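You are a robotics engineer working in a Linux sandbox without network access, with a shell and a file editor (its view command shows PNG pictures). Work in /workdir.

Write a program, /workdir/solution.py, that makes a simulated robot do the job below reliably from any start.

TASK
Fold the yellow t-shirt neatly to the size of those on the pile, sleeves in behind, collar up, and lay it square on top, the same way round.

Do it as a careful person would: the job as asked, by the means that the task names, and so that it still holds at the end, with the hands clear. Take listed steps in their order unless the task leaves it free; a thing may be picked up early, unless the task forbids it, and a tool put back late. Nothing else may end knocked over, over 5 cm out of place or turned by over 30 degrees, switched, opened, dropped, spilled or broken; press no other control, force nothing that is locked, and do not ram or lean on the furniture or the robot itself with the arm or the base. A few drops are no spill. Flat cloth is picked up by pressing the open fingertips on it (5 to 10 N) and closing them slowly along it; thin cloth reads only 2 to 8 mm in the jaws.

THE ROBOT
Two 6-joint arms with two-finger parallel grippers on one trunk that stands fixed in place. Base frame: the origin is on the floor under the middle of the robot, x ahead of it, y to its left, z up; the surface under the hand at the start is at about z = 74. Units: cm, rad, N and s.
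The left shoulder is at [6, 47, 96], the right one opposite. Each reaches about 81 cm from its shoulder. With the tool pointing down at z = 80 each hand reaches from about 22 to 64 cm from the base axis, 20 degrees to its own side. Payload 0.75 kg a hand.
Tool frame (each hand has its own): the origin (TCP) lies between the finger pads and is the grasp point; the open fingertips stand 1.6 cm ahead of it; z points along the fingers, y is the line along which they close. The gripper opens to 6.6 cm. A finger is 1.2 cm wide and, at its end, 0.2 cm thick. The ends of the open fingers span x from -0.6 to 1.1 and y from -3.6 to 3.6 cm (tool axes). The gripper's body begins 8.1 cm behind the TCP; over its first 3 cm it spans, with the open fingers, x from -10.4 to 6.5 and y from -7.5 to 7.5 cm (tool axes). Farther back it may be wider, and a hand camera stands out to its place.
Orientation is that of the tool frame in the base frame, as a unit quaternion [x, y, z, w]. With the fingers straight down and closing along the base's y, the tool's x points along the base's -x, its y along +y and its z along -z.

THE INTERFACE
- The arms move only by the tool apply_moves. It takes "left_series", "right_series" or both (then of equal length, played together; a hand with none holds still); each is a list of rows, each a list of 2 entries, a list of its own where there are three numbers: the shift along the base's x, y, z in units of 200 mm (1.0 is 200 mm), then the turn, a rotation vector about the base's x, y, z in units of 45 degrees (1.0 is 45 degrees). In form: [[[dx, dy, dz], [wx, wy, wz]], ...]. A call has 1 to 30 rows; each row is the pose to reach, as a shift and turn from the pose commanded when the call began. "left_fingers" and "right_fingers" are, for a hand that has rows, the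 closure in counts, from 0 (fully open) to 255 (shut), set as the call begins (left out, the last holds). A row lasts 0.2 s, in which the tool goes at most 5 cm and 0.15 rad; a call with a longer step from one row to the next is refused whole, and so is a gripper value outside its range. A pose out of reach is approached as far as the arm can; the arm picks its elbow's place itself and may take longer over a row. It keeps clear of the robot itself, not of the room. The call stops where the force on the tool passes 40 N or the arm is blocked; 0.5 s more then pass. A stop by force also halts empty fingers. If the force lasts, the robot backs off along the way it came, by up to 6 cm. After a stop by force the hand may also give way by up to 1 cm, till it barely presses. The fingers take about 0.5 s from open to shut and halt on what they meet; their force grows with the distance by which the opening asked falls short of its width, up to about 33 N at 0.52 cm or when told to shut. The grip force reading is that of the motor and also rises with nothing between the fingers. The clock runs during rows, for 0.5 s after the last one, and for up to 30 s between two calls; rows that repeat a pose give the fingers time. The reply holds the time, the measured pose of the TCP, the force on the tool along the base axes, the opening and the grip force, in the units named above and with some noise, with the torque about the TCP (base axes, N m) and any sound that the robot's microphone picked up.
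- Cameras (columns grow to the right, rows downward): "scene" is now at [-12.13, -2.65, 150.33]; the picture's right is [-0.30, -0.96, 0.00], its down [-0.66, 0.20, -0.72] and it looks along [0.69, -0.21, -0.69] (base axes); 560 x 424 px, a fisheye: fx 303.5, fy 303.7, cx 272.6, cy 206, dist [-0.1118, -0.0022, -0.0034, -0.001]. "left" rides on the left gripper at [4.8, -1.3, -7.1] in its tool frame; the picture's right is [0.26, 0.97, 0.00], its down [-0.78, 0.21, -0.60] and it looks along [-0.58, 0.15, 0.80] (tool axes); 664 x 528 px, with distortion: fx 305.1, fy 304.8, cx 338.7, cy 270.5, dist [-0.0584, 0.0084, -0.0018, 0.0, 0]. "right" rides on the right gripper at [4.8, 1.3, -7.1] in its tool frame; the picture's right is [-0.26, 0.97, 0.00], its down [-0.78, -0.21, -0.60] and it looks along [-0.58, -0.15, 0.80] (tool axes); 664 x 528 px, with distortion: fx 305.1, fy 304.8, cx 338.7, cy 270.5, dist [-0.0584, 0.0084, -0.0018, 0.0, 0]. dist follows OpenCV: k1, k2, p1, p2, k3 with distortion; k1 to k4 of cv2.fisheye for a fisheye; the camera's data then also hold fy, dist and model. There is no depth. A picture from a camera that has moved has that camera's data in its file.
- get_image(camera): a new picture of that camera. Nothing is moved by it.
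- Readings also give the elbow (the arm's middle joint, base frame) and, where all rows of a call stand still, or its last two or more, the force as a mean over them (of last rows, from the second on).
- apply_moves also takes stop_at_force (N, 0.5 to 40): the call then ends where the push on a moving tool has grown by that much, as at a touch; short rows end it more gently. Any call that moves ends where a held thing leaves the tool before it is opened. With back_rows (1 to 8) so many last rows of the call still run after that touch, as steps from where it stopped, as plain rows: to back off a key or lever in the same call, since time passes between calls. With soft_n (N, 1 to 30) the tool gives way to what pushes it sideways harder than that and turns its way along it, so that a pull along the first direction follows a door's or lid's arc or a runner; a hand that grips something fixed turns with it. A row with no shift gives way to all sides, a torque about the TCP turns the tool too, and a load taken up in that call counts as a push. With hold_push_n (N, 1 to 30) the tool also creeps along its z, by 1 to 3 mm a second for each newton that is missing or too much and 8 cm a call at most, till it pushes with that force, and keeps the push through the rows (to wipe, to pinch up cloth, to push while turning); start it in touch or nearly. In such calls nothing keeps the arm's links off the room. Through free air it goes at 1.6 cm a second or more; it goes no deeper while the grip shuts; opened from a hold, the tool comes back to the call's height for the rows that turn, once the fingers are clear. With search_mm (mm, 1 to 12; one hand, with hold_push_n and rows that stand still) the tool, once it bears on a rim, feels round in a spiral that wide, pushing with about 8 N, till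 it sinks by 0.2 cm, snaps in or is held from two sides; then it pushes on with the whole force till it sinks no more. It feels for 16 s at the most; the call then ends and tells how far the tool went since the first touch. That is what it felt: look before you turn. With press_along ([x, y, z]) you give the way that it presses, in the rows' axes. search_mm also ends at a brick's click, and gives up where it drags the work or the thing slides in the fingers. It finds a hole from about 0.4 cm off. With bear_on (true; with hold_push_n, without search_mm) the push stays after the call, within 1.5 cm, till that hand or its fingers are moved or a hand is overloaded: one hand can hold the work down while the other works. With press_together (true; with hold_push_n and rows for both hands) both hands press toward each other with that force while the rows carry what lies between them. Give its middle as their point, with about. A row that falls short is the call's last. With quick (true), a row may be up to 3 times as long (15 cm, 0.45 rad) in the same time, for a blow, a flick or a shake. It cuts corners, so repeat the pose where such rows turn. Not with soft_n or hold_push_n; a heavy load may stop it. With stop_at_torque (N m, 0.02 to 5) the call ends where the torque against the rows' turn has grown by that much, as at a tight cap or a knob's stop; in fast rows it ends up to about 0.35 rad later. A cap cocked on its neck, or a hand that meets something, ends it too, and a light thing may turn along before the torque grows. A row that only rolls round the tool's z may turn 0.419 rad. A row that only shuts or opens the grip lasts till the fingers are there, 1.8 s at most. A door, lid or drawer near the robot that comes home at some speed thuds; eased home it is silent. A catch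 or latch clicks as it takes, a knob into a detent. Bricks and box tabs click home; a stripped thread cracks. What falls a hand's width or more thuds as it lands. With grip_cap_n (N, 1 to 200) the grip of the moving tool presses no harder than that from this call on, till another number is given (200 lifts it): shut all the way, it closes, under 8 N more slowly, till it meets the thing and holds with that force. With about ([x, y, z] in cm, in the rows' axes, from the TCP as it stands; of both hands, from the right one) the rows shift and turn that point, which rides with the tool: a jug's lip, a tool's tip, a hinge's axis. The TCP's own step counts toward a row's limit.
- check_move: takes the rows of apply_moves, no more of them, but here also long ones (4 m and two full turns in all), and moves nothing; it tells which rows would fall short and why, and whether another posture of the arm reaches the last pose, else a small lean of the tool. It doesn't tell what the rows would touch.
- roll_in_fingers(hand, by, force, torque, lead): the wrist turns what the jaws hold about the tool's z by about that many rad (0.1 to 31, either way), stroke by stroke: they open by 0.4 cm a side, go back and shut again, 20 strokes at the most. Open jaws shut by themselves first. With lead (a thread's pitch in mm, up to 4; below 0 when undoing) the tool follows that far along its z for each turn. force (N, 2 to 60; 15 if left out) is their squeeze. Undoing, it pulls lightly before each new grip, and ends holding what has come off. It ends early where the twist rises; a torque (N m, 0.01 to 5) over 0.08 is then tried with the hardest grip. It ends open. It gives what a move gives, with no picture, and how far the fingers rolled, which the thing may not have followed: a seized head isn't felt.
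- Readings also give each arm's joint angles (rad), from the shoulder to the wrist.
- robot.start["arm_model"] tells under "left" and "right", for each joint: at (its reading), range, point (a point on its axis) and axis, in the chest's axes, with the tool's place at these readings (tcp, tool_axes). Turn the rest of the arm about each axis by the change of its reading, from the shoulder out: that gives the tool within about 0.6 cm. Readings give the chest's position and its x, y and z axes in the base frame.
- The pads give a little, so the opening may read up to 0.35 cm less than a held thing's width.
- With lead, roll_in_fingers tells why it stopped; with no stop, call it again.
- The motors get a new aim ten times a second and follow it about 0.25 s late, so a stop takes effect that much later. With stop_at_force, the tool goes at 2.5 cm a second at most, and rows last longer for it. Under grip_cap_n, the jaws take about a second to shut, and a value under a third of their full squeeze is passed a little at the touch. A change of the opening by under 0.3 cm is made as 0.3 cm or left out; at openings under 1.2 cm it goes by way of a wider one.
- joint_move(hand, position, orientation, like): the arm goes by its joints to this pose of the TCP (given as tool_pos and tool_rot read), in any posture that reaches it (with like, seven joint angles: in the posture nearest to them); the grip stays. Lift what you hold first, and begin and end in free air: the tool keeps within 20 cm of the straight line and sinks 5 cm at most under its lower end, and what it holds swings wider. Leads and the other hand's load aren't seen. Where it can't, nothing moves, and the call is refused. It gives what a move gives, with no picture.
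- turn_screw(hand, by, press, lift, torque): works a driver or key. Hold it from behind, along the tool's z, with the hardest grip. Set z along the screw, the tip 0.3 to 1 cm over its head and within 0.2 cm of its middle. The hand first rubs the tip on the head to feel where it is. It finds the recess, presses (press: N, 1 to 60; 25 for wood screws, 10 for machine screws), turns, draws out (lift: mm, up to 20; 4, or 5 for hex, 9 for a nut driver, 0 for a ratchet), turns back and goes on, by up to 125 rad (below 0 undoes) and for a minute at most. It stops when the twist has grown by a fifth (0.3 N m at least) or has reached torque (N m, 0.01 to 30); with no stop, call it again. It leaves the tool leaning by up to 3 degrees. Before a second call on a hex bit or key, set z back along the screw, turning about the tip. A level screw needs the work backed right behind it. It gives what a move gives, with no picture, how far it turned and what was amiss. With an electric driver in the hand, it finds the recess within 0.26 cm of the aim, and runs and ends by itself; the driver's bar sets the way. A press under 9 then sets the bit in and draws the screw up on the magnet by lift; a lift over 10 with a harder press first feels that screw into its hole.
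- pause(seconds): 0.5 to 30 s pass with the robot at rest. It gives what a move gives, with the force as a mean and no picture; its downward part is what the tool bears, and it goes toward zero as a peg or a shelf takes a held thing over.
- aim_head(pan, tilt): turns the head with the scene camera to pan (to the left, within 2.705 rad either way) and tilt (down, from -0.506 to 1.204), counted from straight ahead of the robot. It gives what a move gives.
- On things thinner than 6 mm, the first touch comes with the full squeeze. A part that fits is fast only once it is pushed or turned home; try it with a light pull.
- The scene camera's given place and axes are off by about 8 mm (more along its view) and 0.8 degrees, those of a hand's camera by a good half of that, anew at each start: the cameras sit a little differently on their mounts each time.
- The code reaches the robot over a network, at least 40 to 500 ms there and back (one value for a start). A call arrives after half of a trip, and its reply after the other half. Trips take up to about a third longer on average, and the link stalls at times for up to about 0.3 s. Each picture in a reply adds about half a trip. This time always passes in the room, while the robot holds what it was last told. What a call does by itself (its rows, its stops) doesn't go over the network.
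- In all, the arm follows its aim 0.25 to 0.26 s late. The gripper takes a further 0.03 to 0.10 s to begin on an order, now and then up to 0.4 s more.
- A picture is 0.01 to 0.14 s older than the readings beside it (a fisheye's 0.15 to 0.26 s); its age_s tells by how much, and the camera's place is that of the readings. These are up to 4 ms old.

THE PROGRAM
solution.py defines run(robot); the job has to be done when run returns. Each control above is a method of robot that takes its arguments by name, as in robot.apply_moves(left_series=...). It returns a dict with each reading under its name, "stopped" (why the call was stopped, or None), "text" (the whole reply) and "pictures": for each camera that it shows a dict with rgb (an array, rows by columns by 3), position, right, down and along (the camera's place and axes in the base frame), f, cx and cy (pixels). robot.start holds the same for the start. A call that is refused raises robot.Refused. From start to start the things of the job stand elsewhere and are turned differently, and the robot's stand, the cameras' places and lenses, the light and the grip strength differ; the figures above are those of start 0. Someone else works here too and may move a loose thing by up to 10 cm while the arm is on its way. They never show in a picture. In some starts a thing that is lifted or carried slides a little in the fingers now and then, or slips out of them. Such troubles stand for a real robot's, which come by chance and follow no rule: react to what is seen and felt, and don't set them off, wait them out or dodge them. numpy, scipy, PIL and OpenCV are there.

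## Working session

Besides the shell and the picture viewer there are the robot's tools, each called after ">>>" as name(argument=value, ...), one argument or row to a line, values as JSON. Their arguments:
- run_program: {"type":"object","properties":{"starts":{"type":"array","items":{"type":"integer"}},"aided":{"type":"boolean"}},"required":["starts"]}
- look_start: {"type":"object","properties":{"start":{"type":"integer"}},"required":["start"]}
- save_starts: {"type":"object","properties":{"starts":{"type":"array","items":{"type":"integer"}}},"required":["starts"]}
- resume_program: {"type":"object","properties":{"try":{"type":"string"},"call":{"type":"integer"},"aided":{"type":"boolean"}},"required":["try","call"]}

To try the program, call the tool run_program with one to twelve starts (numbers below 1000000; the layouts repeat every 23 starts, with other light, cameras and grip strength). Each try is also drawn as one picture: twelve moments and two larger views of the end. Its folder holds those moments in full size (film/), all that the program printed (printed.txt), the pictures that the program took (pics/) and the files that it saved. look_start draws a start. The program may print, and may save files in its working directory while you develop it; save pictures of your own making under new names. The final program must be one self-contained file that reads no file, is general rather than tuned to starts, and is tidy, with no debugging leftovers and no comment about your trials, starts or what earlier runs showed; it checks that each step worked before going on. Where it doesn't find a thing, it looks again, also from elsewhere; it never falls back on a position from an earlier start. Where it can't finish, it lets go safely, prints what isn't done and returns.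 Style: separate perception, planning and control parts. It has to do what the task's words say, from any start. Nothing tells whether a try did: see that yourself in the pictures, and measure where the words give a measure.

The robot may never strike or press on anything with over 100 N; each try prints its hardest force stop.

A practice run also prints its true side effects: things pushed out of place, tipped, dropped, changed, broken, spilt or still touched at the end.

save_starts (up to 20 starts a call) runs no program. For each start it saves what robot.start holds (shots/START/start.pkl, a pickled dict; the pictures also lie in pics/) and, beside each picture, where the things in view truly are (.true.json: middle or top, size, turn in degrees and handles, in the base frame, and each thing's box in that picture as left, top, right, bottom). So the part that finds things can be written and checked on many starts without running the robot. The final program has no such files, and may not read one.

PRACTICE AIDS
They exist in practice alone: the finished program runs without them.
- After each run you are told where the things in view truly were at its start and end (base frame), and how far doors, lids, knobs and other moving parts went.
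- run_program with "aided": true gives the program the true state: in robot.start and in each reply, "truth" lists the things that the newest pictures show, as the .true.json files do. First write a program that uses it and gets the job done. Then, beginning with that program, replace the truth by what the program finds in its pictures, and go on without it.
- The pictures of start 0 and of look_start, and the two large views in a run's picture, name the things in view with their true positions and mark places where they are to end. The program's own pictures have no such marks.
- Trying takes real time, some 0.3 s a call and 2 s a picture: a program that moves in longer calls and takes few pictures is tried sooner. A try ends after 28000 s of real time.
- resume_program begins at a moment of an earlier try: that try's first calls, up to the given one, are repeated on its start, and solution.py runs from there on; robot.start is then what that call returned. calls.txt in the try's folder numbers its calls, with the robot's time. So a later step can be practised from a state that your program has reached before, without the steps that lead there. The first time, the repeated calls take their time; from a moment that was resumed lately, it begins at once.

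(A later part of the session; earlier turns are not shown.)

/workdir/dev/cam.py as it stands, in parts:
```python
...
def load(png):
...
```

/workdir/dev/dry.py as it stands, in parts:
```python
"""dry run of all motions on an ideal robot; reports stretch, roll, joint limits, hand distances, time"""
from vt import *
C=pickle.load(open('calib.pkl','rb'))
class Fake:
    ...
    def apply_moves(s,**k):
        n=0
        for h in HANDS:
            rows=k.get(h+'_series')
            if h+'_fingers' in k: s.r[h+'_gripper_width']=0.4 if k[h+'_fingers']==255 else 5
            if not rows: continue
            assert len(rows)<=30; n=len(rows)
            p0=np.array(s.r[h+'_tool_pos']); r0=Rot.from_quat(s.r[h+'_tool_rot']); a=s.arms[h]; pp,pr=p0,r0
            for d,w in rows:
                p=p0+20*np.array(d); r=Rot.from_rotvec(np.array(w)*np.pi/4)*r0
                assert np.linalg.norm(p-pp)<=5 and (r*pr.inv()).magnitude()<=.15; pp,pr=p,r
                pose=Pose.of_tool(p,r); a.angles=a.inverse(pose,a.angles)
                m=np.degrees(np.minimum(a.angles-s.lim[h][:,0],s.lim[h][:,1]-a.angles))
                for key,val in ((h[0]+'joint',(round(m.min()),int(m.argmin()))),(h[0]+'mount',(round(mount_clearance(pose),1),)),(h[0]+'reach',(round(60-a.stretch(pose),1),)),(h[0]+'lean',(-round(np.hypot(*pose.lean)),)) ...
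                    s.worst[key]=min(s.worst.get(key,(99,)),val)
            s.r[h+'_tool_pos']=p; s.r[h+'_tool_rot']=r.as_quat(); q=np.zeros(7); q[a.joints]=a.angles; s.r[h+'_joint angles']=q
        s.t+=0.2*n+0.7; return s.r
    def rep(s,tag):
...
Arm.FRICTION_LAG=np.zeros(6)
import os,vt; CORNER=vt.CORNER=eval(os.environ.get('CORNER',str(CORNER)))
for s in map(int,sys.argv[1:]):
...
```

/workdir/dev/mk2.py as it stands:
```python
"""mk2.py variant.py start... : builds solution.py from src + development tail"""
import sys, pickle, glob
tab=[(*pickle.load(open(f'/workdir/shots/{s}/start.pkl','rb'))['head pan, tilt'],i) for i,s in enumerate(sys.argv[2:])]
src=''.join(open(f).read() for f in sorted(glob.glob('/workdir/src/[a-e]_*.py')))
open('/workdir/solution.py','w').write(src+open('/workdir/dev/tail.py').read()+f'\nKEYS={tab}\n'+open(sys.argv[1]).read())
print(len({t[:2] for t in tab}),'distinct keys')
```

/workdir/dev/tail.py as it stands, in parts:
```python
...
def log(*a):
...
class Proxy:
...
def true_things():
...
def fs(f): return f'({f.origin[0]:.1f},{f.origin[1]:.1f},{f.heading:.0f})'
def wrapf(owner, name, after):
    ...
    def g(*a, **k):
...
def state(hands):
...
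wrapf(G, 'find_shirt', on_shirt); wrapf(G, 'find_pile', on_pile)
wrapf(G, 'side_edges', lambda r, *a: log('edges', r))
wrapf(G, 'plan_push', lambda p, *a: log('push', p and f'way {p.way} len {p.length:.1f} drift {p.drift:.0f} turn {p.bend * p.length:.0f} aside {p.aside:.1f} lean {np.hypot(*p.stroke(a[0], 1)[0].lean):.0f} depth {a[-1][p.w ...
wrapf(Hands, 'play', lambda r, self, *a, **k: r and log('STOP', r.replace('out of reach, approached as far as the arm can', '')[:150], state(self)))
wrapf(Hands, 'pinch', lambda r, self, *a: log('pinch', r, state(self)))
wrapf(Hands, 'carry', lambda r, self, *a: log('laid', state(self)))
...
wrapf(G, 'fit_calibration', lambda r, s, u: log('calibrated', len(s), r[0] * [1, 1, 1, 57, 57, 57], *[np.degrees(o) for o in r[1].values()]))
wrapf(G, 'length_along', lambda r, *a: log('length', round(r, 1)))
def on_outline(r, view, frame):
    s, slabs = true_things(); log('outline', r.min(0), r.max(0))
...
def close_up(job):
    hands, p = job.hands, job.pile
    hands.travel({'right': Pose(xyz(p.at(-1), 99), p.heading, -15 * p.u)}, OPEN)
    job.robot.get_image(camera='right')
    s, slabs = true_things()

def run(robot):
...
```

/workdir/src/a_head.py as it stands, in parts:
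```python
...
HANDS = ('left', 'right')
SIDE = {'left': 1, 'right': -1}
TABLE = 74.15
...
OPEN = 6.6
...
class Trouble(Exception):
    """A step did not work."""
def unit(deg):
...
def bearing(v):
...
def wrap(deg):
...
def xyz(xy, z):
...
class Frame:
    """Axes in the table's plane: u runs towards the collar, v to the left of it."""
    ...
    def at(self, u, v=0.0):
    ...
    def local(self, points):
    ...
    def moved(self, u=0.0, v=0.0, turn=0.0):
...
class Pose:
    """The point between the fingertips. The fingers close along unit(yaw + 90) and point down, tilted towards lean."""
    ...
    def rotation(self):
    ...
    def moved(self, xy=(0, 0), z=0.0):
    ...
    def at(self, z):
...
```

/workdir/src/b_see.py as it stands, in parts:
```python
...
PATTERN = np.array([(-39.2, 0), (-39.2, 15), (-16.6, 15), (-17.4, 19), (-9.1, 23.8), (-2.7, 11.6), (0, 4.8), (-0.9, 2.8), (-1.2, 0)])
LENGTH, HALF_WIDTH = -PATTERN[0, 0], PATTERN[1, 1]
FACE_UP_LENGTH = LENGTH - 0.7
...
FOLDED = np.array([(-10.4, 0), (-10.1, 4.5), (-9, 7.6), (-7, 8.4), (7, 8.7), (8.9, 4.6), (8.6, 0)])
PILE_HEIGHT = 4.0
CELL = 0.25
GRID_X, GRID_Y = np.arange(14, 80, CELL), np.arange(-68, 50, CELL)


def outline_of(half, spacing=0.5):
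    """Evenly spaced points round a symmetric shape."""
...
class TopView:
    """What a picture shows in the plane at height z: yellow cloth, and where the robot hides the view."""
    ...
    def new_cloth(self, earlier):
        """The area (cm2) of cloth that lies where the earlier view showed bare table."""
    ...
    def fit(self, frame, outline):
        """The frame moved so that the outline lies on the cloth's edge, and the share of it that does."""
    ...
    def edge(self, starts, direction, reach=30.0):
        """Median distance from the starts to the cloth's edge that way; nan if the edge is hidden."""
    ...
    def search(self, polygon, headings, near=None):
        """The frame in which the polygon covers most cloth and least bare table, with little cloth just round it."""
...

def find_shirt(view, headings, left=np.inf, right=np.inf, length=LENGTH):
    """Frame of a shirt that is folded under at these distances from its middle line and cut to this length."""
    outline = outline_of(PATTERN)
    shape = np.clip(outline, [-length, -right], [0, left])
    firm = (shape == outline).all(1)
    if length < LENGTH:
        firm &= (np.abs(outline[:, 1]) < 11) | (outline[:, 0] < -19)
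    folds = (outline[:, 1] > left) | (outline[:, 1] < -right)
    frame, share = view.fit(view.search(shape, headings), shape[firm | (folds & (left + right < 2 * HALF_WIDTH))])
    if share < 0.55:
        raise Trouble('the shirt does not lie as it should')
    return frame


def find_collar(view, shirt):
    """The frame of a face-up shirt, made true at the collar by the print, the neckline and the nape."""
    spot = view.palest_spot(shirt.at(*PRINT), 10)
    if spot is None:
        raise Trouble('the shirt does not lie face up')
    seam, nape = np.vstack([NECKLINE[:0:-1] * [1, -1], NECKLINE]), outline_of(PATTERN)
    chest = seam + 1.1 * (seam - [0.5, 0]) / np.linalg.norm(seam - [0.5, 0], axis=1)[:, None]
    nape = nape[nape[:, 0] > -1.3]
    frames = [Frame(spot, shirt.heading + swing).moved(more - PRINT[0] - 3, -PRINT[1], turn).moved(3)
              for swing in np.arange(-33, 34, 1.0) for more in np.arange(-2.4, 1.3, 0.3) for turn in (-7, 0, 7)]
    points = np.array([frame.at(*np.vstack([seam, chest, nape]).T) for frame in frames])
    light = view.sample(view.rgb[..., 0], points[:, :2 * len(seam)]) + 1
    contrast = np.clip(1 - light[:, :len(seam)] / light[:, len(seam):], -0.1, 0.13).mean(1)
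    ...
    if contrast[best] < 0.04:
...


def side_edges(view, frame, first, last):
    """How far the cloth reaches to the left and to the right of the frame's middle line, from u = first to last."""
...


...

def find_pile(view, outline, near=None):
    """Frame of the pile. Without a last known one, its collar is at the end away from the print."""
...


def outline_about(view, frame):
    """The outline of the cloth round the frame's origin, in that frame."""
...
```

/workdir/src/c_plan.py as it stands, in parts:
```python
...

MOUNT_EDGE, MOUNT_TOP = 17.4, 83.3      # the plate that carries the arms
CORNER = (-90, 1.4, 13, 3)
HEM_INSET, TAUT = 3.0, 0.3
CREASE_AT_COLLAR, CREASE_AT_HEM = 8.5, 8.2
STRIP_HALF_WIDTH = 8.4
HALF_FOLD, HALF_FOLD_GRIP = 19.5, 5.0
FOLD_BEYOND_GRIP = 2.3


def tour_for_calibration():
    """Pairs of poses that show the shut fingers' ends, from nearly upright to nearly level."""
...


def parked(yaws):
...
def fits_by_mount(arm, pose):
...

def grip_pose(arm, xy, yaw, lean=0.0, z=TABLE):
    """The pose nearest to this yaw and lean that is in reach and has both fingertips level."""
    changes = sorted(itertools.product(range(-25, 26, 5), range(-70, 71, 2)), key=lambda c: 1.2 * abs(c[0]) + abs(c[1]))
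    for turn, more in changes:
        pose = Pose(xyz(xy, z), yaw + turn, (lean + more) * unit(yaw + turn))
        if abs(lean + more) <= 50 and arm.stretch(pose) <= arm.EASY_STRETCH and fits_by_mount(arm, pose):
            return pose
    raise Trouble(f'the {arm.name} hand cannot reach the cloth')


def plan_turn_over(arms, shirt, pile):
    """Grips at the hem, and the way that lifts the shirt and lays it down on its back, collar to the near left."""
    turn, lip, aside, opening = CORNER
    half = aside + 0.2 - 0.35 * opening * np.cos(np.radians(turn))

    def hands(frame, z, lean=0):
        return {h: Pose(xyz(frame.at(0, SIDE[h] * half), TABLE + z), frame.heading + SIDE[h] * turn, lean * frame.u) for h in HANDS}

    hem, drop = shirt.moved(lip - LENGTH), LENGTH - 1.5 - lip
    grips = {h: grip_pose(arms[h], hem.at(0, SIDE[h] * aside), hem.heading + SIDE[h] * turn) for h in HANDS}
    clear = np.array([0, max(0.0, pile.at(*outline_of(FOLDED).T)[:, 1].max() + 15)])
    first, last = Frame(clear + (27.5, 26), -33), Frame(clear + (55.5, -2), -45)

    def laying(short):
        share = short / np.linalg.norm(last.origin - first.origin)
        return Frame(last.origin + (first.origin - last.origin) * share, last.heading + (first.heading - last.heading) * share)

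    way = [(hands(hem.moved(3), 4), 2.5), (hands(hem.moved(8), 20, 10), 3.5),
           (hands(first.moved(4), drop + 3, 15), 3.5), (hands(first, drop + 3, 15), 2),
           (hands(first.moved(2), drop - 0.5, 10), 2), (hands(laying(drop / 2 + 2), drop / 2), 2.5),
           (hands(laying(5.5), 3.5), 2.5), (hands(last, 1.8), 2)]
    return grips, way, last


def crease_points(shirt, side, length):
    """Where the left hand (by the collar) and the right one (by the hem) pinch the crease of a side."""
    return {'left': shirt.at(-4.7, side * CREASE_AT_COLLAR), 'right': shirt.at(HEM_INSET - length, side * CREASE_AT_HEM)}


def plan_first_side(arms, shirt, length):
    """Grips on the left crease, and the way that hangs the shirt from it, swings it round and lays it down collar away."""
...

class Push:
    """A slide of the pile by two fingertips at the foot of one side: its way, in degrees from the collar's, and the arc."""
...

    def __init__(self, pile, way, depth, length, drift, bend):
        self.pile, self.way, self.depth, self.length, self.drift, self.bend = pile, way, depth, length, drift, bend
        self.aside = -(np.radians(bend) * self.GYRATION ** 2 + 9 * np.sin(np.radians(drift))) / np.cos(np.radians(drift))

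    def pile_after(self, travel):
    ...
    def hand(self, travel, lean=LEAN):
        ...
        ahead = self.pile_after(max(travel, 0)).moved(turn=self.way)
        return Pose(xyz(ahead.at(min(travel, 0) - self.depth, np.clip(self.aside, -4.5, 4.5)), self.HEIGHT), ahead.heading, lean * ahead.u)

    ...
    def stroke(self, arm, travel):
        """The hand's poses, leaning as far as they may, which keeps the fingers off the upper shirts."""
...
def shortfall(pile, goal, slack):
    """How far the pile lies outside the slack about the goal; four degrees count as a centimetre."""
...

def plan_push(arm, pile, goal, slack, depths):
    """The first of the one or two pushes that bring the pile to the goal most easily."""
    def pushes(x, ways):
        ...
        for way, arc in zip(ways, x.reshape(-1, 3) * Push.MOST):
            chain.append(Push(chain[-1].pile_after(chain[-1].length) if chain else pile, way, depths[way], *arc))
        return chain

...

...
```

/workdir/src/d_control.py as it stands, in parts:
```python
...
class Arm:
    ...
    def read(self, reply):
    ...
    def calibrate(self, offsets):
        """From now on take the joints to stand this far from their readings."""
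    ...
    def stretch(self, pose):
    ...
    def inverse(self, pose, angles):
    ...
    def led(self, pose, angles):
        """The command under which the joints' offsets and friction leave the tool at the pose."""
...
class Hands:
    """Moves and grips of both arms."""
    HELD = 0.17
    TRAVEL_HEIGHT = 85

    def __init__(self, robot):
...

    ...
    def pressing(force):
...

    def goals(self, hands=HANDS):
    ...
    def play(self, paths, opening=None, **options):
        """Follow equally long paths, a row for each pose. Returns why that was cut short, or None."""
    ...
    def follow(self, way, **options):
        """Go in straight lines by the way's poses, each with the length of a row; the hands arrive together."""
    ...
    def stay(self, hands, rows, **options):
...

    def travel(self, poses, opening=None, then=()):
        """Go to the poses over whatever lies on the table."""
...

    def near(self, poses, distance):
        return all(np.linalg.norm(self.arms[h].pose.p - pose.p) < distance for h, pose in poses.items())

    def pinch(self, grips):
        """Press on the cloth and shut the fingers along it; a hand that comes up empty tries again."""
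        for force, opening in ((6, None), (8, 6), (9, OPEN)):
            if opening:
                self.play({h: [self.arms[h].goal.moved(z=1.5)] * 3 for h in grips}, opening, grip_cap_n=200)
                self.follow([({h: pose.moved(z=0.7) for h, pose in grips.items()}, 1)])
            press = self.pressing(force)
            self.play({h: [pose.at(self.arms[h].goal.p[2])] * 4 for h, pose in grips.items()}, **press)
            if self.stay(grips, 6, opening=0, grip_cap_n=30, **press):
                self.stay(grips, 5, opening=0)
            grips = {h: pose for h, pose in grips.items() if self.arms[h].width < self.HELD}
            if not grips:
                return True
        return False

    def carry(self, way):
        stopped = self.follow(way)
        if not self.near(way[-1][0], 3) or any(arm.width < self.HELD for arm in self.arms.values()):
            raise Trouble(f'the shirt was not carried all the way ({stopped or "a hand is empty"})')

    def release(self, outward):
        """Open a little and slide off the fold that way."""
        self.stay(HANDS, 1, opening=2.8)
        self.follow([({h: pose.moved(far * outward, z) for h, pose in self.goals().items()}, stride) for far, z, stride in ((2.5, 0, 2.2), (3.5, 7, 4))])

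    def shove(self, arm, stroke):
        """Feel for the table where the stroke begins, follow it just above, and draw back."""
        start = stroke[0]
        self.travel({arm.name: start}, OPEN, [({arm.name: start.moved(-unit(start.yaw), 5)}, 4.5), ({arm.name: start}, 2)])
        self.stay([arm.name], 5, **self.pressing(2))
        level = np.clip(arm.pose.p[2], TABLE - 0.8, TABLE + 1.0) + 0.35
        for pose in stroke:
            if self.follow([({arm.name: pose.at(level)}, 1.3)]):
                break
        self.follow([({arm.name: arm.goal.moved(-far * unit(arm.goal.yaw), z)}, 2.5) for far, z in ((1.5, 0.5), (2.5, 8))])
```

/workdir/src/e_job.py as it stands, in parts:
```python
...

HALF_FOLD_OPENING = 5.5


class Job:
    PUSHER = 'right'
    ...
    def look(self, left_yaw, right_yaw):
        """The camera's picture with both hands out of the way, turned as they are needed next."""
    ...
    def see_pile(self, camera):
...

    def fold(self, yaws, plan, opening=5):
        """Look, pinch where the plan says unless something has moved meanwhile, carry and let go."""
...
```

```bash
cd /workdir; python - <<'E'
p='src/c_plan.py'; s=open(p).read()
a=s.index('MOUNT_EDGE, MOUNT_TOP'); b=s.index('def tour_for_calibration')
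s=s[:a]+'''MOUNT_EDGE, MOUNT_TOP = 17.4, 83.3      # the plate that carries the arms
CREASE_AT_COLLAR, CREASE_AT_HEM = 8.3, 6.6      # from the middle line; the hem's half is narrower, to lie hidden
HALF_FOLD = 19.5                        # from the collar's tips
TILT_ALLOWED = 0


'''+s[b:]
a=s.index('def grip_pose'); b=s.index('class Push')
s=s[:a]+'''def grip_pose(arm, xy, yaw, lean=0.0, z=TABLE):
    """The pose nearest to this yaw and lean that is in reach and has both fingertips nearly level."""
    tilts = range(-TILT_ALLOWED, TILT_ALLOWED + 1, 3)
    changes = sorted(itertools.product(range(-25, 26, 5), range(-70, 71, 2), tilts), key=lambda c: 1.2 * abs(c[0]) + abs(c[1]) + 2.5 * abs(c[2]))
    for turn, more, tilt in changes:
        pose = Pose(xyz(xy, z), yaw + turn, Frame((0, 0), yaw + turn).at(lean + more, tilt))
        if abs(lean + more) <= 50 and arm.stretch(pose) <= arm.EASY_STRETCH and fits_by_mount(arm, pose):
            return pose
    raise Trouble(f'the {arm.name} hand cannot reach the cloth')


class Fold:
    """A pinch with both hands, and the way along which they then carry the cloth.

    grips: where to pinch. further: each hand's shift for another try. outward: the way to slide off at the end.
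    heading: which way the collar points afterwards. way(grips): pairs of poses and the length of a row.
    """
    opening, force = 5.2, 8.5
    thickness = 0.29        # read in the jaws when all layers are caught


class DrawOut(Fold):
    """Draws a hem that lies too near the arms' plate out to where it can be pinched."""
    opening, thickness, HEM_AT = 4.5, 0.17, 24.6

    def __init__(self, arms, shirt, hem):
        self.grips = {h: grip_pose(arms[h], shirt.at(11 - LENGTH, SIDE[h] * 11.5), shirt.heading - SIDE[h] * 90) for h in HANDS}
        self.further, self.outward, self.heading = {h: shirt.u for h in HANDS}, 0.3 * shirt.u, shirt.heading
        self.pull = {h: max(0.0, self.HEM_AT - hem[h][0] - 1) * shirt.u for h in HANDS}

    def way(self, grips):
        return [({h: grips[h].moved(share * self.pull[h], 1.2) for h in HANDS}, 1.5) for share in (0.2, 1)]


class TurnOver(Fold):
    """Lifts the shirt by its hem and lays it down on its back, collar to the near left."""
    opening, force, thickness = 3.0, 6, 0.17
    BITE, ASIDE = 1.4, 13
    FIRST, LAST = Frame((27.5, 26), -33), Frame((55.5, -2), -45)
    RISE = (3, 8, 4)

    def __init__(self, arms, shirt, hem, pile):
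        self.hem = Frame((hem['left'] + hem['right']) / 2, shirt.heading).moved(self.BITE)
        self.grips = {h: grip_pose(arms[h], hem[h] + self.BITE * shirt.u, shirt.heading - SIDE[h] * 90) for h in HANDS}
        clear = np.array([0, max(0.0, pile.at(*outline_of(FOLDED).T)[:, 1].max() + 13 - self.LAST.origin[1])])
        self.first, self.last = (Frame(frame.origin + clear, frame.heading) for frame in (self.FIRST, self.LAST))
        self.further, self.outward, self.heading = {h: 0.4 * shirt.u for h in HANDS}, self.last.u, self.last.heading + 180

    def way(self, grips):
        hem, first, last, drop = self.hem, self.first, self.last, LENGTH - 1.5 - self.BITE

        def hands(frame, z, lean=0):
            return {h: Pose(xyz(frame.at(0, SIDE[h] * (self.ASIDE + 0.2)), TABLE + z), frame.heading - SIDE[h] * 90, lean * frame.u) for h in HANDS}

        def laying(short):
            share = short / np.linalg.norm(last.origin - first.origin)
            return Frame(last.origin + (first.origin - last.origin) * share, last.heading + (first.heading - last.heading) * share)

        return [(hands(hem.moved(self.RISE[0]), 4), 2.5), (hands(hem.moved(self.RISE[1]), 20, 10), 3.5),
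                (hands(first.moved(self.RISE[2]), drop + 3, 15), 3.5), (hands(first, drop + 3, 15), 2),
                (hands(first.moved(2), drop - 0.5, 10), 2), (hands(laying(drop / 2 + 2), drop / 2), 2.5),
                (hands(laying(5.5), 3.5), 2.5), (hands(last, 1.8), 2)]


def crease_points(collar, hem, side):
    """Where the left hand (by the collar) and the right one (by the hem's corner) pinch the crease of a side."""
    return {'left': collar.at(-4.7, side * CREASE_AT_COLLAR), 'right': hem.at(3.3, side * (CREASE_AT_HEM - HALF_WIDTH))}


class FirstSide(Fold):
    """Hangs the shirt from its left crease, swings it round and lays it down, collar away, on its side and sleeve."""
    TAUT = 0.4

    def __init__(self, arms, collar, hem):
        points = crease_points(collar, hem, 1)
        along = bearing(points['left'] - points['right']) % 360
        self.grips = {'left': grip_pose(arms['left'], points['left'], along - 180, 8), 'right': grip_pose(arms['right'], points['right'], along)}
        self.further, self.outward, self.heading = {'left': -0.6 * unit(along), 'right': 1.3 * unit(along)}, unit(107), 15

    def way(self, grips):
        line = grips['left'].p[:2] - grips['right'].p[:2]
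        crease, span = Frame(grips['left'].p[:2], bearing(line) % 360), np.linalg.norm(line) + self.TAUT
        drop = CREASE_AT_COLLAR + PATTERN[:, 1].max() + 0.2

        def hands(collar_end, heading, z, left_lean=(0, 0), right_lean=(0, 0)):
            axes = Frame(collar_end, heading)
            return {'left': Pose(xyz(axes.origin, TABLE + z), heading - 180, axes.at(*left_lean) - axes.origin),
                    'right': Pose(xyz(axes.at(-span), TABLE + z), heading, axes.at(*right_lean) - axes.origin)}

        return [({h: grips[h].moved(-0.5 * crease.v, 3) for h in HANDS}, 2.2), (hands(crease.at(0, -7), crease.heading, 17, (-10, 0)), 3),
                (hands((36, 19.5), 125, drop, (-8, 0)), 3), (hands((44, 12), 90, drop), 3), (hands((53, 0), 45, drop, right_lean=(5, 0)), 3),
                (hands((57, -7), 21, drop - 1, right_lean=(8, 0)), 2), (hands((57, -4.5), 20, drop - 4.5, right_lean=(8, 0)), 2),
                (hands((57, 7), 19, 15.5, right_lean=(5, 0)), 2.2), (hands((57, 19.5), 18, 3, right_lean=(3, 12)), 2.2),
                (hands((56.5, 23.5), 17, 1.2, right_lean=(3, 20)), 1.6)]


class SecondSide(Fold):
    """Lifts the right crease across the shirt, which draws the side and sleeve in, and lays it back over them."""
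    LIFT = {'left': 13.5, 'right': 9}

    def __init__(self, arms, collar, hem):
        points = crease_points(collar, hem, -1)
        self.grips = {'left': grip_pose(arms['left'], points['left'], collar.heading),
                      'right': grip_pose(arms['right'], points['right'], collar.heading + 180, -6)}
        self.further, self.outward, self.heading = {'left': -0.6 * collar.u, 'right': 1.3 * collar.u}, -collar.v, collar.heading

    def way(self, grips):
        inward, lift = -self.outward, self.LIFT
        return [({h: grips[h].moved(z=2) for h in HANDS}, 2.2),
                ({h: grips[h].moved((lift[h] + 0.3) * inward, lift[h] + 0.5) for h in HANDS}, 2.2),
                ({h: grips[h].moved((lift[h] / 2 - 0.7) * inward, lift[h] / 2) for h in HANDS}, 1.8),
                ({h: grips[h].moved(0.3 * inward, 0.8) for h in HANDS}, 1.8)]


class OntoPile(Fold):
    """Hangs the strip in half and lays it on the pile from the collar's end."""
    opening, thickness = 5.5, 0.45
    ASIDE, LEAN, BEYOND_GRIP = 5.0, 35, 2.7

    def __init__(self, arms, strip, pile):
        self.middle, self.last = strip.moved(-HALF_FOLD), pile.moved(FOLDED[0, 0] + self.BEYOND_GRIP)
        self.grips = {h: grip_pose(arms[h], self.middle.at(0, SIDE[h] * self.ASIDE), strip.heading - SIDE[h] * 90, self.LEAN, TABLE + 0.3) for h in HANDS}
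        self.further, self.outward, self.heading = {h: 0.5 * SIDE[h] * strip.v for h in HANDS}, -pile.u, pile.heading

    def way(self, grips):
        aside = {h: self.middle.local(grips[h].p[:2])[1] + 0.1 * SIDE[h] for h in HANDS}
        first, free = self.last.moved(HALF_FOLD - 0.5), PILE_HEIGHT + HALF_FOLD + 2

        def hands(frame, z):
            return {h: Pose(xyz(frame.at(0, aside[h]), TABLE + z), frame.heading - SIDE[h] * 90, -SIDE[h] * self.LEAN * frame.v) for h in HANDS}

        return [(hands(self.middle, 3), 2), (hands(self.middle, free - PILE_HEIGHT), 2.5), (hands(first.moved(0, 16), free), 2.5),
                (hands(first, free), 2), (hands(first.moved(-1), free - 4), 1.5),
                (hands(first.moved(-9.5), PILE_HEIGHT + 9.5), 1.8), (hands(self.last, PILE_HEIGHT + 2.2), 1.8)]


'''+s[b:]
s=s.replace('''    def __init__(self, pile, way, depth, length, drift, bend):
        self.pile, self.way, self.depth, self.length, self.drift, self.bend = pile, way, depth, length, drift, bend
''','''    def __init__(self, pile, way, side, length, drift, bend):
        self.pile, self.way, self.length, self.drift, self.bend = pile, way, length, drift, bend
        self.depth, self.twist = side
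''')
s=s.replace('''self.HEIGHT), ahead.heading, lean * ahead.u)''','''self.HEIGHT), ahead.heading + self.twist, lean * ahead.u)''')
s=s.replace('def plan_push(arm, pile, goal, slack, depths):','def plan_push(arm, pile, goal, slack, sides):').replace('way, depths[way], *arc','way, sides[way], *arc')
open(p,'w').write(s)

p='src/b_see.py'; s=open(p).read()
a=s.index('def find_shirt'); b=s.index('def find_collar')
s=s[:a]+'''def find_shirt(view, headings, creases=(), length=LENGTH):
    """Frame of a shirt of this length whose sides (1 left, -1 right) are folded under at these creases."""
    outline = outline_of(PATTERN)
    shape = np.maximum(outline, [-length, -np.inf])
    for side in creases:
        shape[:, 1] = side * np.minimum(side * shape[:, 1], np.interp(shape[:, 0], [-LENGTH, 0], [CREASE_AT_HEM + 0.3, CREASE_AT_COLLAR + 0.3]))
    sleeves = (np.abs(shape[:, 1]) > 11) & (shape[:, 0] > -19)
    frame, share = view.fit(view.search(shape, headings), shape[~sleeves] if length < LENGTH and not creases else shape)
    if share < 0.4:
        raise Trouble('the shirt does not lie as it should')
    return frame


'''+s[b:]
a=s.index('def side_edges'); b=s.index('def find_pile')
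s=s[:a]+'''def edge_near(view, starts, direction, expected, leeway=4.0):
    """How far the cloth reaches from the starts that way; what is expected if its edge is hidden or astray."""
    distance = view.edge(starts, direction)
    return distance if abs(distance - expected) < leeway else expected


def find_hem_corner(view, shirt, side, inside, length):
    """The shirt's axes at a corner of the hem, true at this distance inside the side's edge."""
    v = edge_near(view, shirt.at(np.linspace(4, 9, 6) - length), side * shirt.v, HALF_WIDTH, 3)
    u = edge_near(view, shirt.at(12 - length, side * (v - inside) + np.linspace(-1.2, 1.2, 5)), -shirt.u, 12, 8)
    return shirt.moved(12 - length - u, side * v)


def find_strip(view, headings):
    """Frame of the shirt with both sides folded under, midway between the edges of its upper half."""
    strip = find_shirt(view, headings, (1, -1), FACE_UP_LENGTH)
    middles = []
    for u in (-7, -HALF_FOLD):
        left, right = (edge_near(view, strip.at(u + np.linspace(-2.5, 2.5, 7)), side * strip.v, CREASE_AT_COLLAR) for side in (1, -1))
        middles.append(strip.at(u, (left - right) / 2))
    strip = Frame(middles[0], bearing(middles[0] - middles[1]))
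    return strip.moved(edge_near(view, strip.at(0, np.linspace(-2.5, 2.5, 7)), strip.u, 6) - PATTERN[-1, 0])


'''+s[b:]
s=s.replace('''PILE_HEIGHT = 4.0
''','''PILE_HEIGHT = 4.0
# The creases' distance from the middle line (the hem's half is narrower, to lie hidden), and the half fold's from the collar.
CREASE_AT_COLLAR, CREASE_AT_HEM, HALF_FOLD = 8.3, 6.6, 19.5
''')
open(p,'w').write(s)
p='src/c_plan.py'; s=open(p).read()
s=s.replace('''CREASE_AT_COLLAR, CREASE_AT_HEM = 8.3, 6.6      # from the middle line; the hem's half is narrower, to lie hidden
HALF_FOLD = 19.5                        # from the collar's tips
''','')
open(p,'w').write(s)

p='src/d_control.py'; s=open(p).read()
a=s.index('    def travel('); 
s=s[:a]+'''    def near(self, poses, distance):
        return all(np.linalg.norm(self.arms[h].pose.p - pose.p) < distance for h, pose in poses.items())

    def holding(self, thickness=HELD):
        return all(arm.width >= thickness for arm in self.arms.values())

    def travel(self, poses, opening=None, then=()):
        """Go to the poses over whatever lies on the table; hands that are in each other's way go one at a time."""
        way = [{h: pose.at(max(pose.p[2], self.TRAVEL_HEIGHT)) for h, pose in stage.items()} for stage in (self.goals(poses), poses)]
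        stopped = self.follow([(stage, 4.5) for stage in way] + list(then or [(poses, 4.5)]), opening=opening)
        if stopped and len(poses) > 1 and not then:
            for h in (*poses, *poses):
                if not self.near({h: poses[h]}, 4):
                    stopped = self.travel({h: poses[h]})
        return stopped

    def hover(self, grips, opening):
        """Bring the open fingertips to just over the cloth; tells whether they got there."""
        near = {h: pose.moved(z=0.6 + 0.6 * np.linalg.norm(pose.along[:2])) for h, pose in grips.items()}
        self.travel(grips, opening, [({h: pose.moved(z=3.3) for h, pose in near.items()}, 4.5), (near, 2.2)])
        return self.near(near, 2)

    def spread(self, hands, opening):
        """Open the fingers along the cloth, which flattens what they had gathered, and lift them off it."""
        self.stay(hands, 3, opening=opening, grip_cap_n=200, **self.pressing(3))
        self.follow([({h: pose.moved(z=1.8) for h, pose in self.goals(hands).items()}, 1.5)])

    def pinch(self, fold):
        """Press on the cloth and shut the fingers along it; a hand that misses a layer tries again a little further on."""
        grips, trying, press = dict(fold.grips), HANDS, self.pressing(fold.force)
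        for again in (False, True, True):
            if again:
                self.spread(trying, fold.opening + 0.4)
                grips.update({h: grips[h].moved(fold.further[h]) for h in trying})
                self.follow([({h: grips[h].moved(z=z) for h in trying}, 1.2) for z in (1.8, 0.6)])
            self.play({h: [grips[h].at(self.arms[h].goal.p[2])] * 5 for h in trying}, **press)
            if self.stay(trying, 6, opening=0, grip_cap_n=30, **press):
                self.stay(trying, 5, opening=0)
            trying = [h for h in trying if self.arms[h].width < fold.thickness]
            if not trying:
                break
        return grips

    def carry(self, way):
        stopped = self.follow(way)
        if not self.near(way[-1][0], 3) or not self.holding(self.HELD - 0.05):
            raise Trouble(f'the shirt was not carried all the way ({stopped or "a hand is empty"})')

    def release(self, outward):
        """Open a little and slide off the fold that way."""
        self.stay(HANDS, 1, opening=2.8)
        self.follow([({h: pose.moved(far * outward, z) for h, pose in self.goals().items()}, stride) for far, z, stride in ((2.5, 0, 2.2), (3.5, 7, 4))])

    def shove(self, arm, stroke):
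        """Feel for the table where the stroke begins, follow it just above, and draw back. Returns where the fingers got to."""
        start = stroke[0]
        self.travel({arm.name: start}, OPEN, [({arm.name: start.moved(-unit(start.yaw), 5)}, 4.5), ({arm.name: start}, 2)])
        self.stay([arm.name], 5, **self.pressing(2))
        level = np.clip(arm.pose.p[2], TABLE - 0.5, TABLE + 0.6) + self.PUSH_HEIGHT
        for pose in stroke:
            if self.follow([({arm.name: pose.at(level)}, 1.3)]):
                break
        reached = arm.pose
        self.follow([({arm.name: arm.goal.moved(-far * unit(arm.goal.yaw), z)}, 2.5) for far, z in ((1.5, 0.5), (2.5, 8))])
        return reached
'''
s=s.replace("    TRAVEL_HEIGHT = 85\n","    TRAVEL_HEIGHT, PUSH_HEIGHT = 85, 0.85\n")
open(p,'w').write(s)

p='src/e_job.py'; s=open(p).read()
s=s.replace('''HALF_FOLD_OPENING = 5.5


''','')
a=s.index('    def fold(self')
s=s[:a]+'''    def fold(self, yaws, plan):
        """Look, pinch where the plan says unless something has moved meanwhile, try the hold, carry and let go."""
        for tries in range(5):
            camera = self.look(*yaws)
            view = TopView(camera)
            fold = plan(camera, view)
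            if not self.hands.hover(fold.grips, fold.opening) or TopView(self.camera()).new_cloth(view) > 15:
                continue
            grips = self.hands.pinch(fold)
            way = fold.way(grips)
            if self.hands.holding() and not self.hands.follow(way[:1]) and self.hands.holding((0.9 if tries < 2 else 0.5) * fold.thickness):
                self.hands.carry(way[1:])
                self.hands.release(fold.outward)
                return fold
            self.hands.follow([({h: pose.moved(z=0.6) for h, pose in grips.items()}, 1.5)])
            self.hands.spread(HANDS, fold.opening)
        raise Trouble('the cloth could not be pinched up')

    def turn_over(self):
        def plan(camera, view):
            shirt = find_shirt(view, range(-180, 180, 6))
            inside = HALF_WIDTH - TurnOver.ASIDE
            hem = {h: find_hem_corner(view, shirt, SIDE[h], inside, LENGTH).at(0, -SIDE[h] * inside) for h in HANDS}
            if min(point[0] for point in hem.values()) < DrawOut.HEM_AT - 0.6:
                return DrawOut(self.arms, shirt, hem)
            return TurnOver(self.arms, shirt, hem, self.see_pile(camera))

        for _ in range(4):
            fold = self.fold((-90, 90), plan)
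            if isinstance(fold, TurnOver):
                return fold.heading
        raise Trouble('the hem could not be drawn into reach')

    def fold_first_side(self, heading):
        def plan(_, view):
            shirt = find_shirt(view, heading + np.arange(-30, 31, 6), (), FACE_UP_LENGTH)
            return FirstSide(self.arms, find_collar(view, shirt), find_hem_corner(view, shirt, 1, HALF_WIDTH - CREASE_AT_HEM, FACE_UP_LENGTH))

        return self.fold((heading - 180, heading), plan).heading

    def fold_second_side(self, heading):
        def plan(_, view):
            shirt = find_shirt(view, heading + np.arange(-30, 31, 6), (1,), FACE_UP_LENGTH)
            return SecondSide(self.arms, shirt, find_hem_corner(view, shirt, -1, HALF_WIDTH - CREASE_AT_HEM, FACE_UP_LENGTH))

        return self.fold((heading, heading + 150), plan).heading

    def lay_on_pile(self, heading):
        def plan(camera, _):
            return OntoPile(self.arms, find_strip(TopView(camera, TABLE + 1), heading + np.arange(-30, 31, 6)), self.see_pile(camera))

        self.fold((heading - 90, heading + 90), plan)

    def slide_pile(self, goal, slack):
        """Push the pile to the goal, a stretch at a time. How the fingers sat on a side in one push serves the next."""
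        arm, sides = self.arms[self.PUSHER], {0: (10.5, 0), 90: (9.7, 0), 180: (9.8, 0), -90: (9.3, 0)}
        for count in range(8):
            if not shortfall(self.pile, goal, slack * (1 + max(0, count - 2) / 4)).any():
                break
            push = plan_push(arm, self.pile, goal, 0.4 * slack, sides)
            if push is None:
                break
            travel, before = push.length if push.length < 7 else min(17, 0.65 * push.length), self.pile
            fingers = self.hands.shove(arm, push.stroke(arm, travel))
            self.pile = push.pile_after(travel)
            ahead = self.see_pile(self.look(self.arms['left'].goal.yaw, arm.goal.yaw)).moved(turn=push.way)
            if np.linalg.norm(ahead.origin - before.origin) > 1.5:
                sides[push.way] = (np.clip(-ahead.local(fingers.p[:2])[0], 8.5, 11.5), np.clip(wrap(fingers.yaw - ahead.heading), -10, 10))
            else:
                sides[push.way] = (push.depth - 0.8, push.twist)

    def do(self):
        self.calibrate()
        heading = self.fold_second_side(self.fold_first_side(self.turn_over()))
        home = self.see_pile(self.look(heading - 90, self.pile.heading + 90))
        self.slide_pile(Frame((37.5, -17.6), 0), np.array([4.5, 1.8, 12]))
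        self.lay_on_pile(heading)
        self.pile_level += 0.7
        self.pile_outline = outline_about(TopView(self.look(-60, self.pile.heading - 90), self.pile_level), self.pile)
        self.slide_pile(home, np.array([1.6, 1.6, 7]))
        self.see_pile(self.look(-60, self.arms['right'].goal.yaw))


def run(robot):
    try:
        Job(robot).do()
    except Trouble as trouble:
        print('Not done:', trouble)
'''
open(p,'w').write(s)

p='dev/tail.py'; s=open(p).read()
s=s.replace("wrapf(G, 'side_edges', lambda r, *a: log('edges', r))\n","""def on_collar(r, *a):
    s, _ = true_things(); log('collar', fs(r), *(['neck err', r.moved(-0.7).local(s['neck'][:2])] if s else []))
wrapf(G, 'find_collar', on_collar); wrapf(G, 'find_strip', on_collar)
wrapf(G, 'find_hem_corner', lambda r, v, shirt, *a: log('corner', shirt.local(r.origin)))
wrapf(Hands, 'spread', lambda r, self, hands, *a: log('spread', hands))
wrapf(Hands, 'shove', lambda r, self, arm, stroke: log('shoved', r.p, round(r.yaw), 'aim', stroke[-1].p))
""")
s=s.replace("depth {a[-1][p.way]:.1f}","side {np.array(a[-1][p.way])}")
s=s.replace("log('pinch', r, state(self))","log('pinch', state(self))")
s=s.replace("wrapf(G, 'length_along', lambda r, *a: log('length', round(r, 1)))\n","")
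s=s.replace("""    hands.travel({'right': Pose(xyz(p.at(-1), 99), p.heading, -15 * p.u)}, OPEN)
    job.robot.get_image(camera='right')
    s, slabs = true_things()
""","""    hands.travel({'right': Pose(xyz(p.at(1), 101), p.heading, -20 * p.u)}, OPEN)
    pic = job.robot.get_image(camera='right')['pictures']['right']; arm = hands.arms['right']; r = arm.reply
    import pickle
    pickle.dump(dict(pic=pic, read=(r['right_tool_pos'], r['right_tool_rot']), true=(arm.pose.tcp, arm.pose.rotation.as_quat()), things=true_things(), pile=(*p.origin, p.heading)), open('close.pkl', 'wb'))
""")
open(p,'w').write(s)

p='dev/dry.py'; s=open(p).read()
a=s.index('import os,vt')
s=s[:a]+'''exec(open(sys.argv[1]).read().split('#---')[0]); globals().update(variant(int(sys.argv[2])))
for s in map(int,sys.argv[3:]):
    f=Fake(pickle.load(open(f'/workdir/shots/{s}/start.pkl','rb'))); H=Hands(f); f.c=time.process_time(); print(s)
    T=C[s][1]; tp=max(T[1:],key=lambda t:t['centre'][2]); home=Frame(tp['centre'][:2],tp['yaw']+90)
    c=np.array(T[0]['own_corners'])[:,:2]; sh=Frame((c[0]+c[1])/2,bearing(c[1]-c[0])-90).moved(LENGTH)
    for p in tour_for_calibration(): H.follow([(p,4.5)],opening=0)
    f.rep('calib')
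    def fold(tag,yaws,F):
        H.travel(parked(dict(zip(HANDS,yaws))),5); H.hover(F.grips,5); g=H.pinch(F); print('    grips',[(x.p[:2].round(1),round(x.yaw),x.lean.round()) for x in g.values()]); H.carry(F.way(g)); H.release(F.outward); f.rep(tag); return F
    hem=lambda: {h:sh.at(-LENGTH,SIDE[h]*13) for h in HANDS}
    if hem()['left'][0]<24: fold('draw',(-90,90),DrawOut(H.arms,sh,hem())); sh=sh.moved(24.6-hem()['left'][0])
    e=fold('flip',(-90,90),TurnOver(H.arms,sh,hem(),home)).last.moved(-35.5,0,180)
    fold('A',(-45,135),FirstSide(H.arms,e,e.moved(-38.3,14.3)))
    s2=Frame((61.3,18.4),14)
    fold('B',(15,165),SecondSide(H.arms,s2,s2.moved(-38.3,-15)))
    fold('half',(-80,100),OntoPile(H.arms,Frame((63,15.5),11),Frame((38,-18),-5)))
'''
s=s.replace("0.4 if k[h","0.6 if k[h")
open(p,'w').write(s)
E
grep -n "import vt\|from vt" dev/dry.py; sed -i 's/^from vt import \*$/exec(open("vt.py").read())/' dev/dry.py
cat > dev/w8.py <<'E'
USE_TRUTH = True
def variant(v):
    first, last = ((27.5, 26, -33), (55.5, -2, -45)) if v % 3 == 0 else ((25.7, 26.5, -41), (54.5, -1.5, -45)) if v % 3 == 1 else ((31, 24, -35), (58, -3.8, -46))
    TurnOver.FIRST, TurnOver.LAST = Frame(first[:2], first[2]), Frame(last[:2], last[2])
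    return dict(V=v, TILT_ALLOWED=(0, 12)[v % 2], CREASE_AT_COLLAR=(8.3, 8.0)[v // 6], CREASE_AT_HEM=(6.6, 6.2)[v // 6])
#---
old_close_up = close_up
def close_up(job):
    old_close_up(job)
    if V not in (0, 1, 2): return
    H = job.hands; base = OntoPile(H.arms, Frame((63, 15.5), 11), Frame((40, -10), 0))
    H.travel({h: p.at(92) for h, p in base.way(base.grips)[-1][0].items()}, 2.8)
    for heading in (-20, -10, 0, 10, 20):
        row = []
        for x in (27, 29, 31, 33, 35, 37):
            F = OntoPile(H.arms, Frame((63, 15.5), 11), Frame((x, -18), heading)); series = {}
            for h, pose in F.way(F.grips)[-1][0].items():
                arm = H.arms[h]; p0, r0 = arm.command; series[h + '_series'] = []
                for q in (pose.moved(z=8), pose, pose.moved(2.5 * F.outward), pose.moved(3.5 * F.outward, 7)):
                    p, r = arm.led(q, arm.inverse(q, arm.angles)); series[h + '_series'].append([((p - p0) / 20).tolist(), ((r * r0.inv()).as_rotvec() / (np.pi / 4)).tolist()])
            try: text = job.robot.check_move(**series)['text']
            except Exception as e: text = 'ERR ' + str(e)
            log('CHECK', heading, x, text[:300].replace('\n', ' '))
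E
cd dev; python dry.py w8.py 1 11 2>&1 | cut -c1-200; python dry.py w8.py 5 8 2>&1 | cut -c1-200
```

```text
2:from vt import *
11
  calib t=9 cpu=0.1 ljoint:28,1 lmount:14.9 lreach:7.1 llean:-65 lq5:52 rjoint:28,1 rmount:14.9 rreach:6.0 rlean:-65 rq5:52
    grips [(array([31., 26.]), -92, array([0., 0.])), (array([30.,  3.]), 88, array([0., 0.]))]
  draw t=23 cpu=0.2 ljoint:34,5 lmount:6.0 lreach:17.2 llean:-65 lq5:32 rjoint:9,1 rmount:5.0 rreach:1.5 rlean:-65 rq5:51
    grips [(array([26. , 27.7]), -92, array([0., 0.])), (array([25. ,  1.7]), 88, array([-3.,  0.]))]
  flip t=47 cpu=0.3 ljoint:2,1 lmount:1.0 lreach:1.1 llean:-42 lq5:27 rjoint:15,1 rmount:0.6 rreach:0.9 rlean:-46 rq5:61
    grips [(array([26.9, 14.4]), -40, array([ 6., -5.])), (array([50. , -5.3]), 140, array([6., 7.]))]
  A t=74 cpu=0.3 ljoint:10,1 lmount:1.3 lreach:0.9 llean:-61 lq5:28 rjoint:4,1 rmount:2.6 rreach:0.9 rlean:-33 rq5:53
    grips [(array([58.7,  9.2]), 9, array([32.,  5.])), (array([28.9,  3.5]), 194, array([6., 1.]))]
  B t=96 cpu=0.3 ljoint:2,1 lmount:19.9 lreach:1.2 llean:-34 lq5:45 rjoint:11,1 rmount:5.7 rreach:1.1 rlean:-28 rq5:54
    grips [(array([42.9, 16.7]), -79, array([  7., -34.])), (array([44.8,  6.9]), 96, array([-4., 39.]))]
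  half t=119 cpu=0.3 ljoint:12,1 lmount:4.2 lreach:1.0 llean:-59 lq5:29 rjoint:5,1 rmount:2.3 rreach:1.0 rlean:-39 rq5:28
8
  calib t=9 cpu=0.1 ljoint:28,1 lmount:14.9 lreach:7.1 llean:-65 lq5:52 rjoint:28,1 rmount:14.9 rreach:7.1 rlean:-65 rq5:52
    grips [(array([31.3, 26.2]), -90, array([0., 0.])), (array([31.4,  0.2]), 90, array([0., 0.]))]
  flip t=32 cpu=0.3 ljoint:-3,1 lmount:6.4 lreach:1.1 llean:-65 lq5:10 rjoint:17,1 rmount:6.5 rreach:0.9 rlean:-65 rq5:51
    grips [(array([30.6, 13.2]), -41, array([ 6., -5.])), (array([53.4, -7. ]), 139, array([11.,  6.]))]
  A t=60 cpu=0.3 ljoint:5,1 lmount:5.0 lreach:0.9 llean:-61 lq5:15 rjoint:4,1 rmount:2.6 rreach:0.9 rlean:-33 rq5:53
    grips [(array([58.7,  9.2]), 9, array([32.,  5.])), (array([28.9,  3.5]), 194, array([6., 1.]))]
  B t=81 cpu=0.3 ljoint:2,1 lmount:19.9 lreach:1.2 llean:-34 lq5:45 rjoint:11,1 rmount:5.7 rreach:1.1 rlean:-28 rq5:54
    grips [(array([42.9, 16.7]), -79, array([  7., -34.])), (array([44.8,  6.9]), 96, array([-4., 39.]))]
  half t=105 cpu=0.3 ljoint:12,1 lmount:4.2 lreach:1.0 llean:-59 lq5:29 rjoint:5,1 rmount:2.3 rreach:1.0 rlean:-39 rq5:28
```

```bash
cd /workdir/dev; sed -i 's/((31, 24, -35), (58, -3.8, -46))/((30.5, 24.5, -35), (57.2, -2.8, -46))/' w8.py; python dry.py w8.py 5 8 2>&1 | cut -c1-200 | grep flip; python mk2.py w8.py 21 44 67 1 9 11 7 8 90 22 14 5
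```

```text
  flip t=31 cpu=0.3 ljoint:-2,1 lmount:6.4 lreach:1.1 llean:-65 lq5:17 rjoint:18,1 rmount:6.5 rreach:0.9 rlean:-65 rq5:51
12 distinct keys
```

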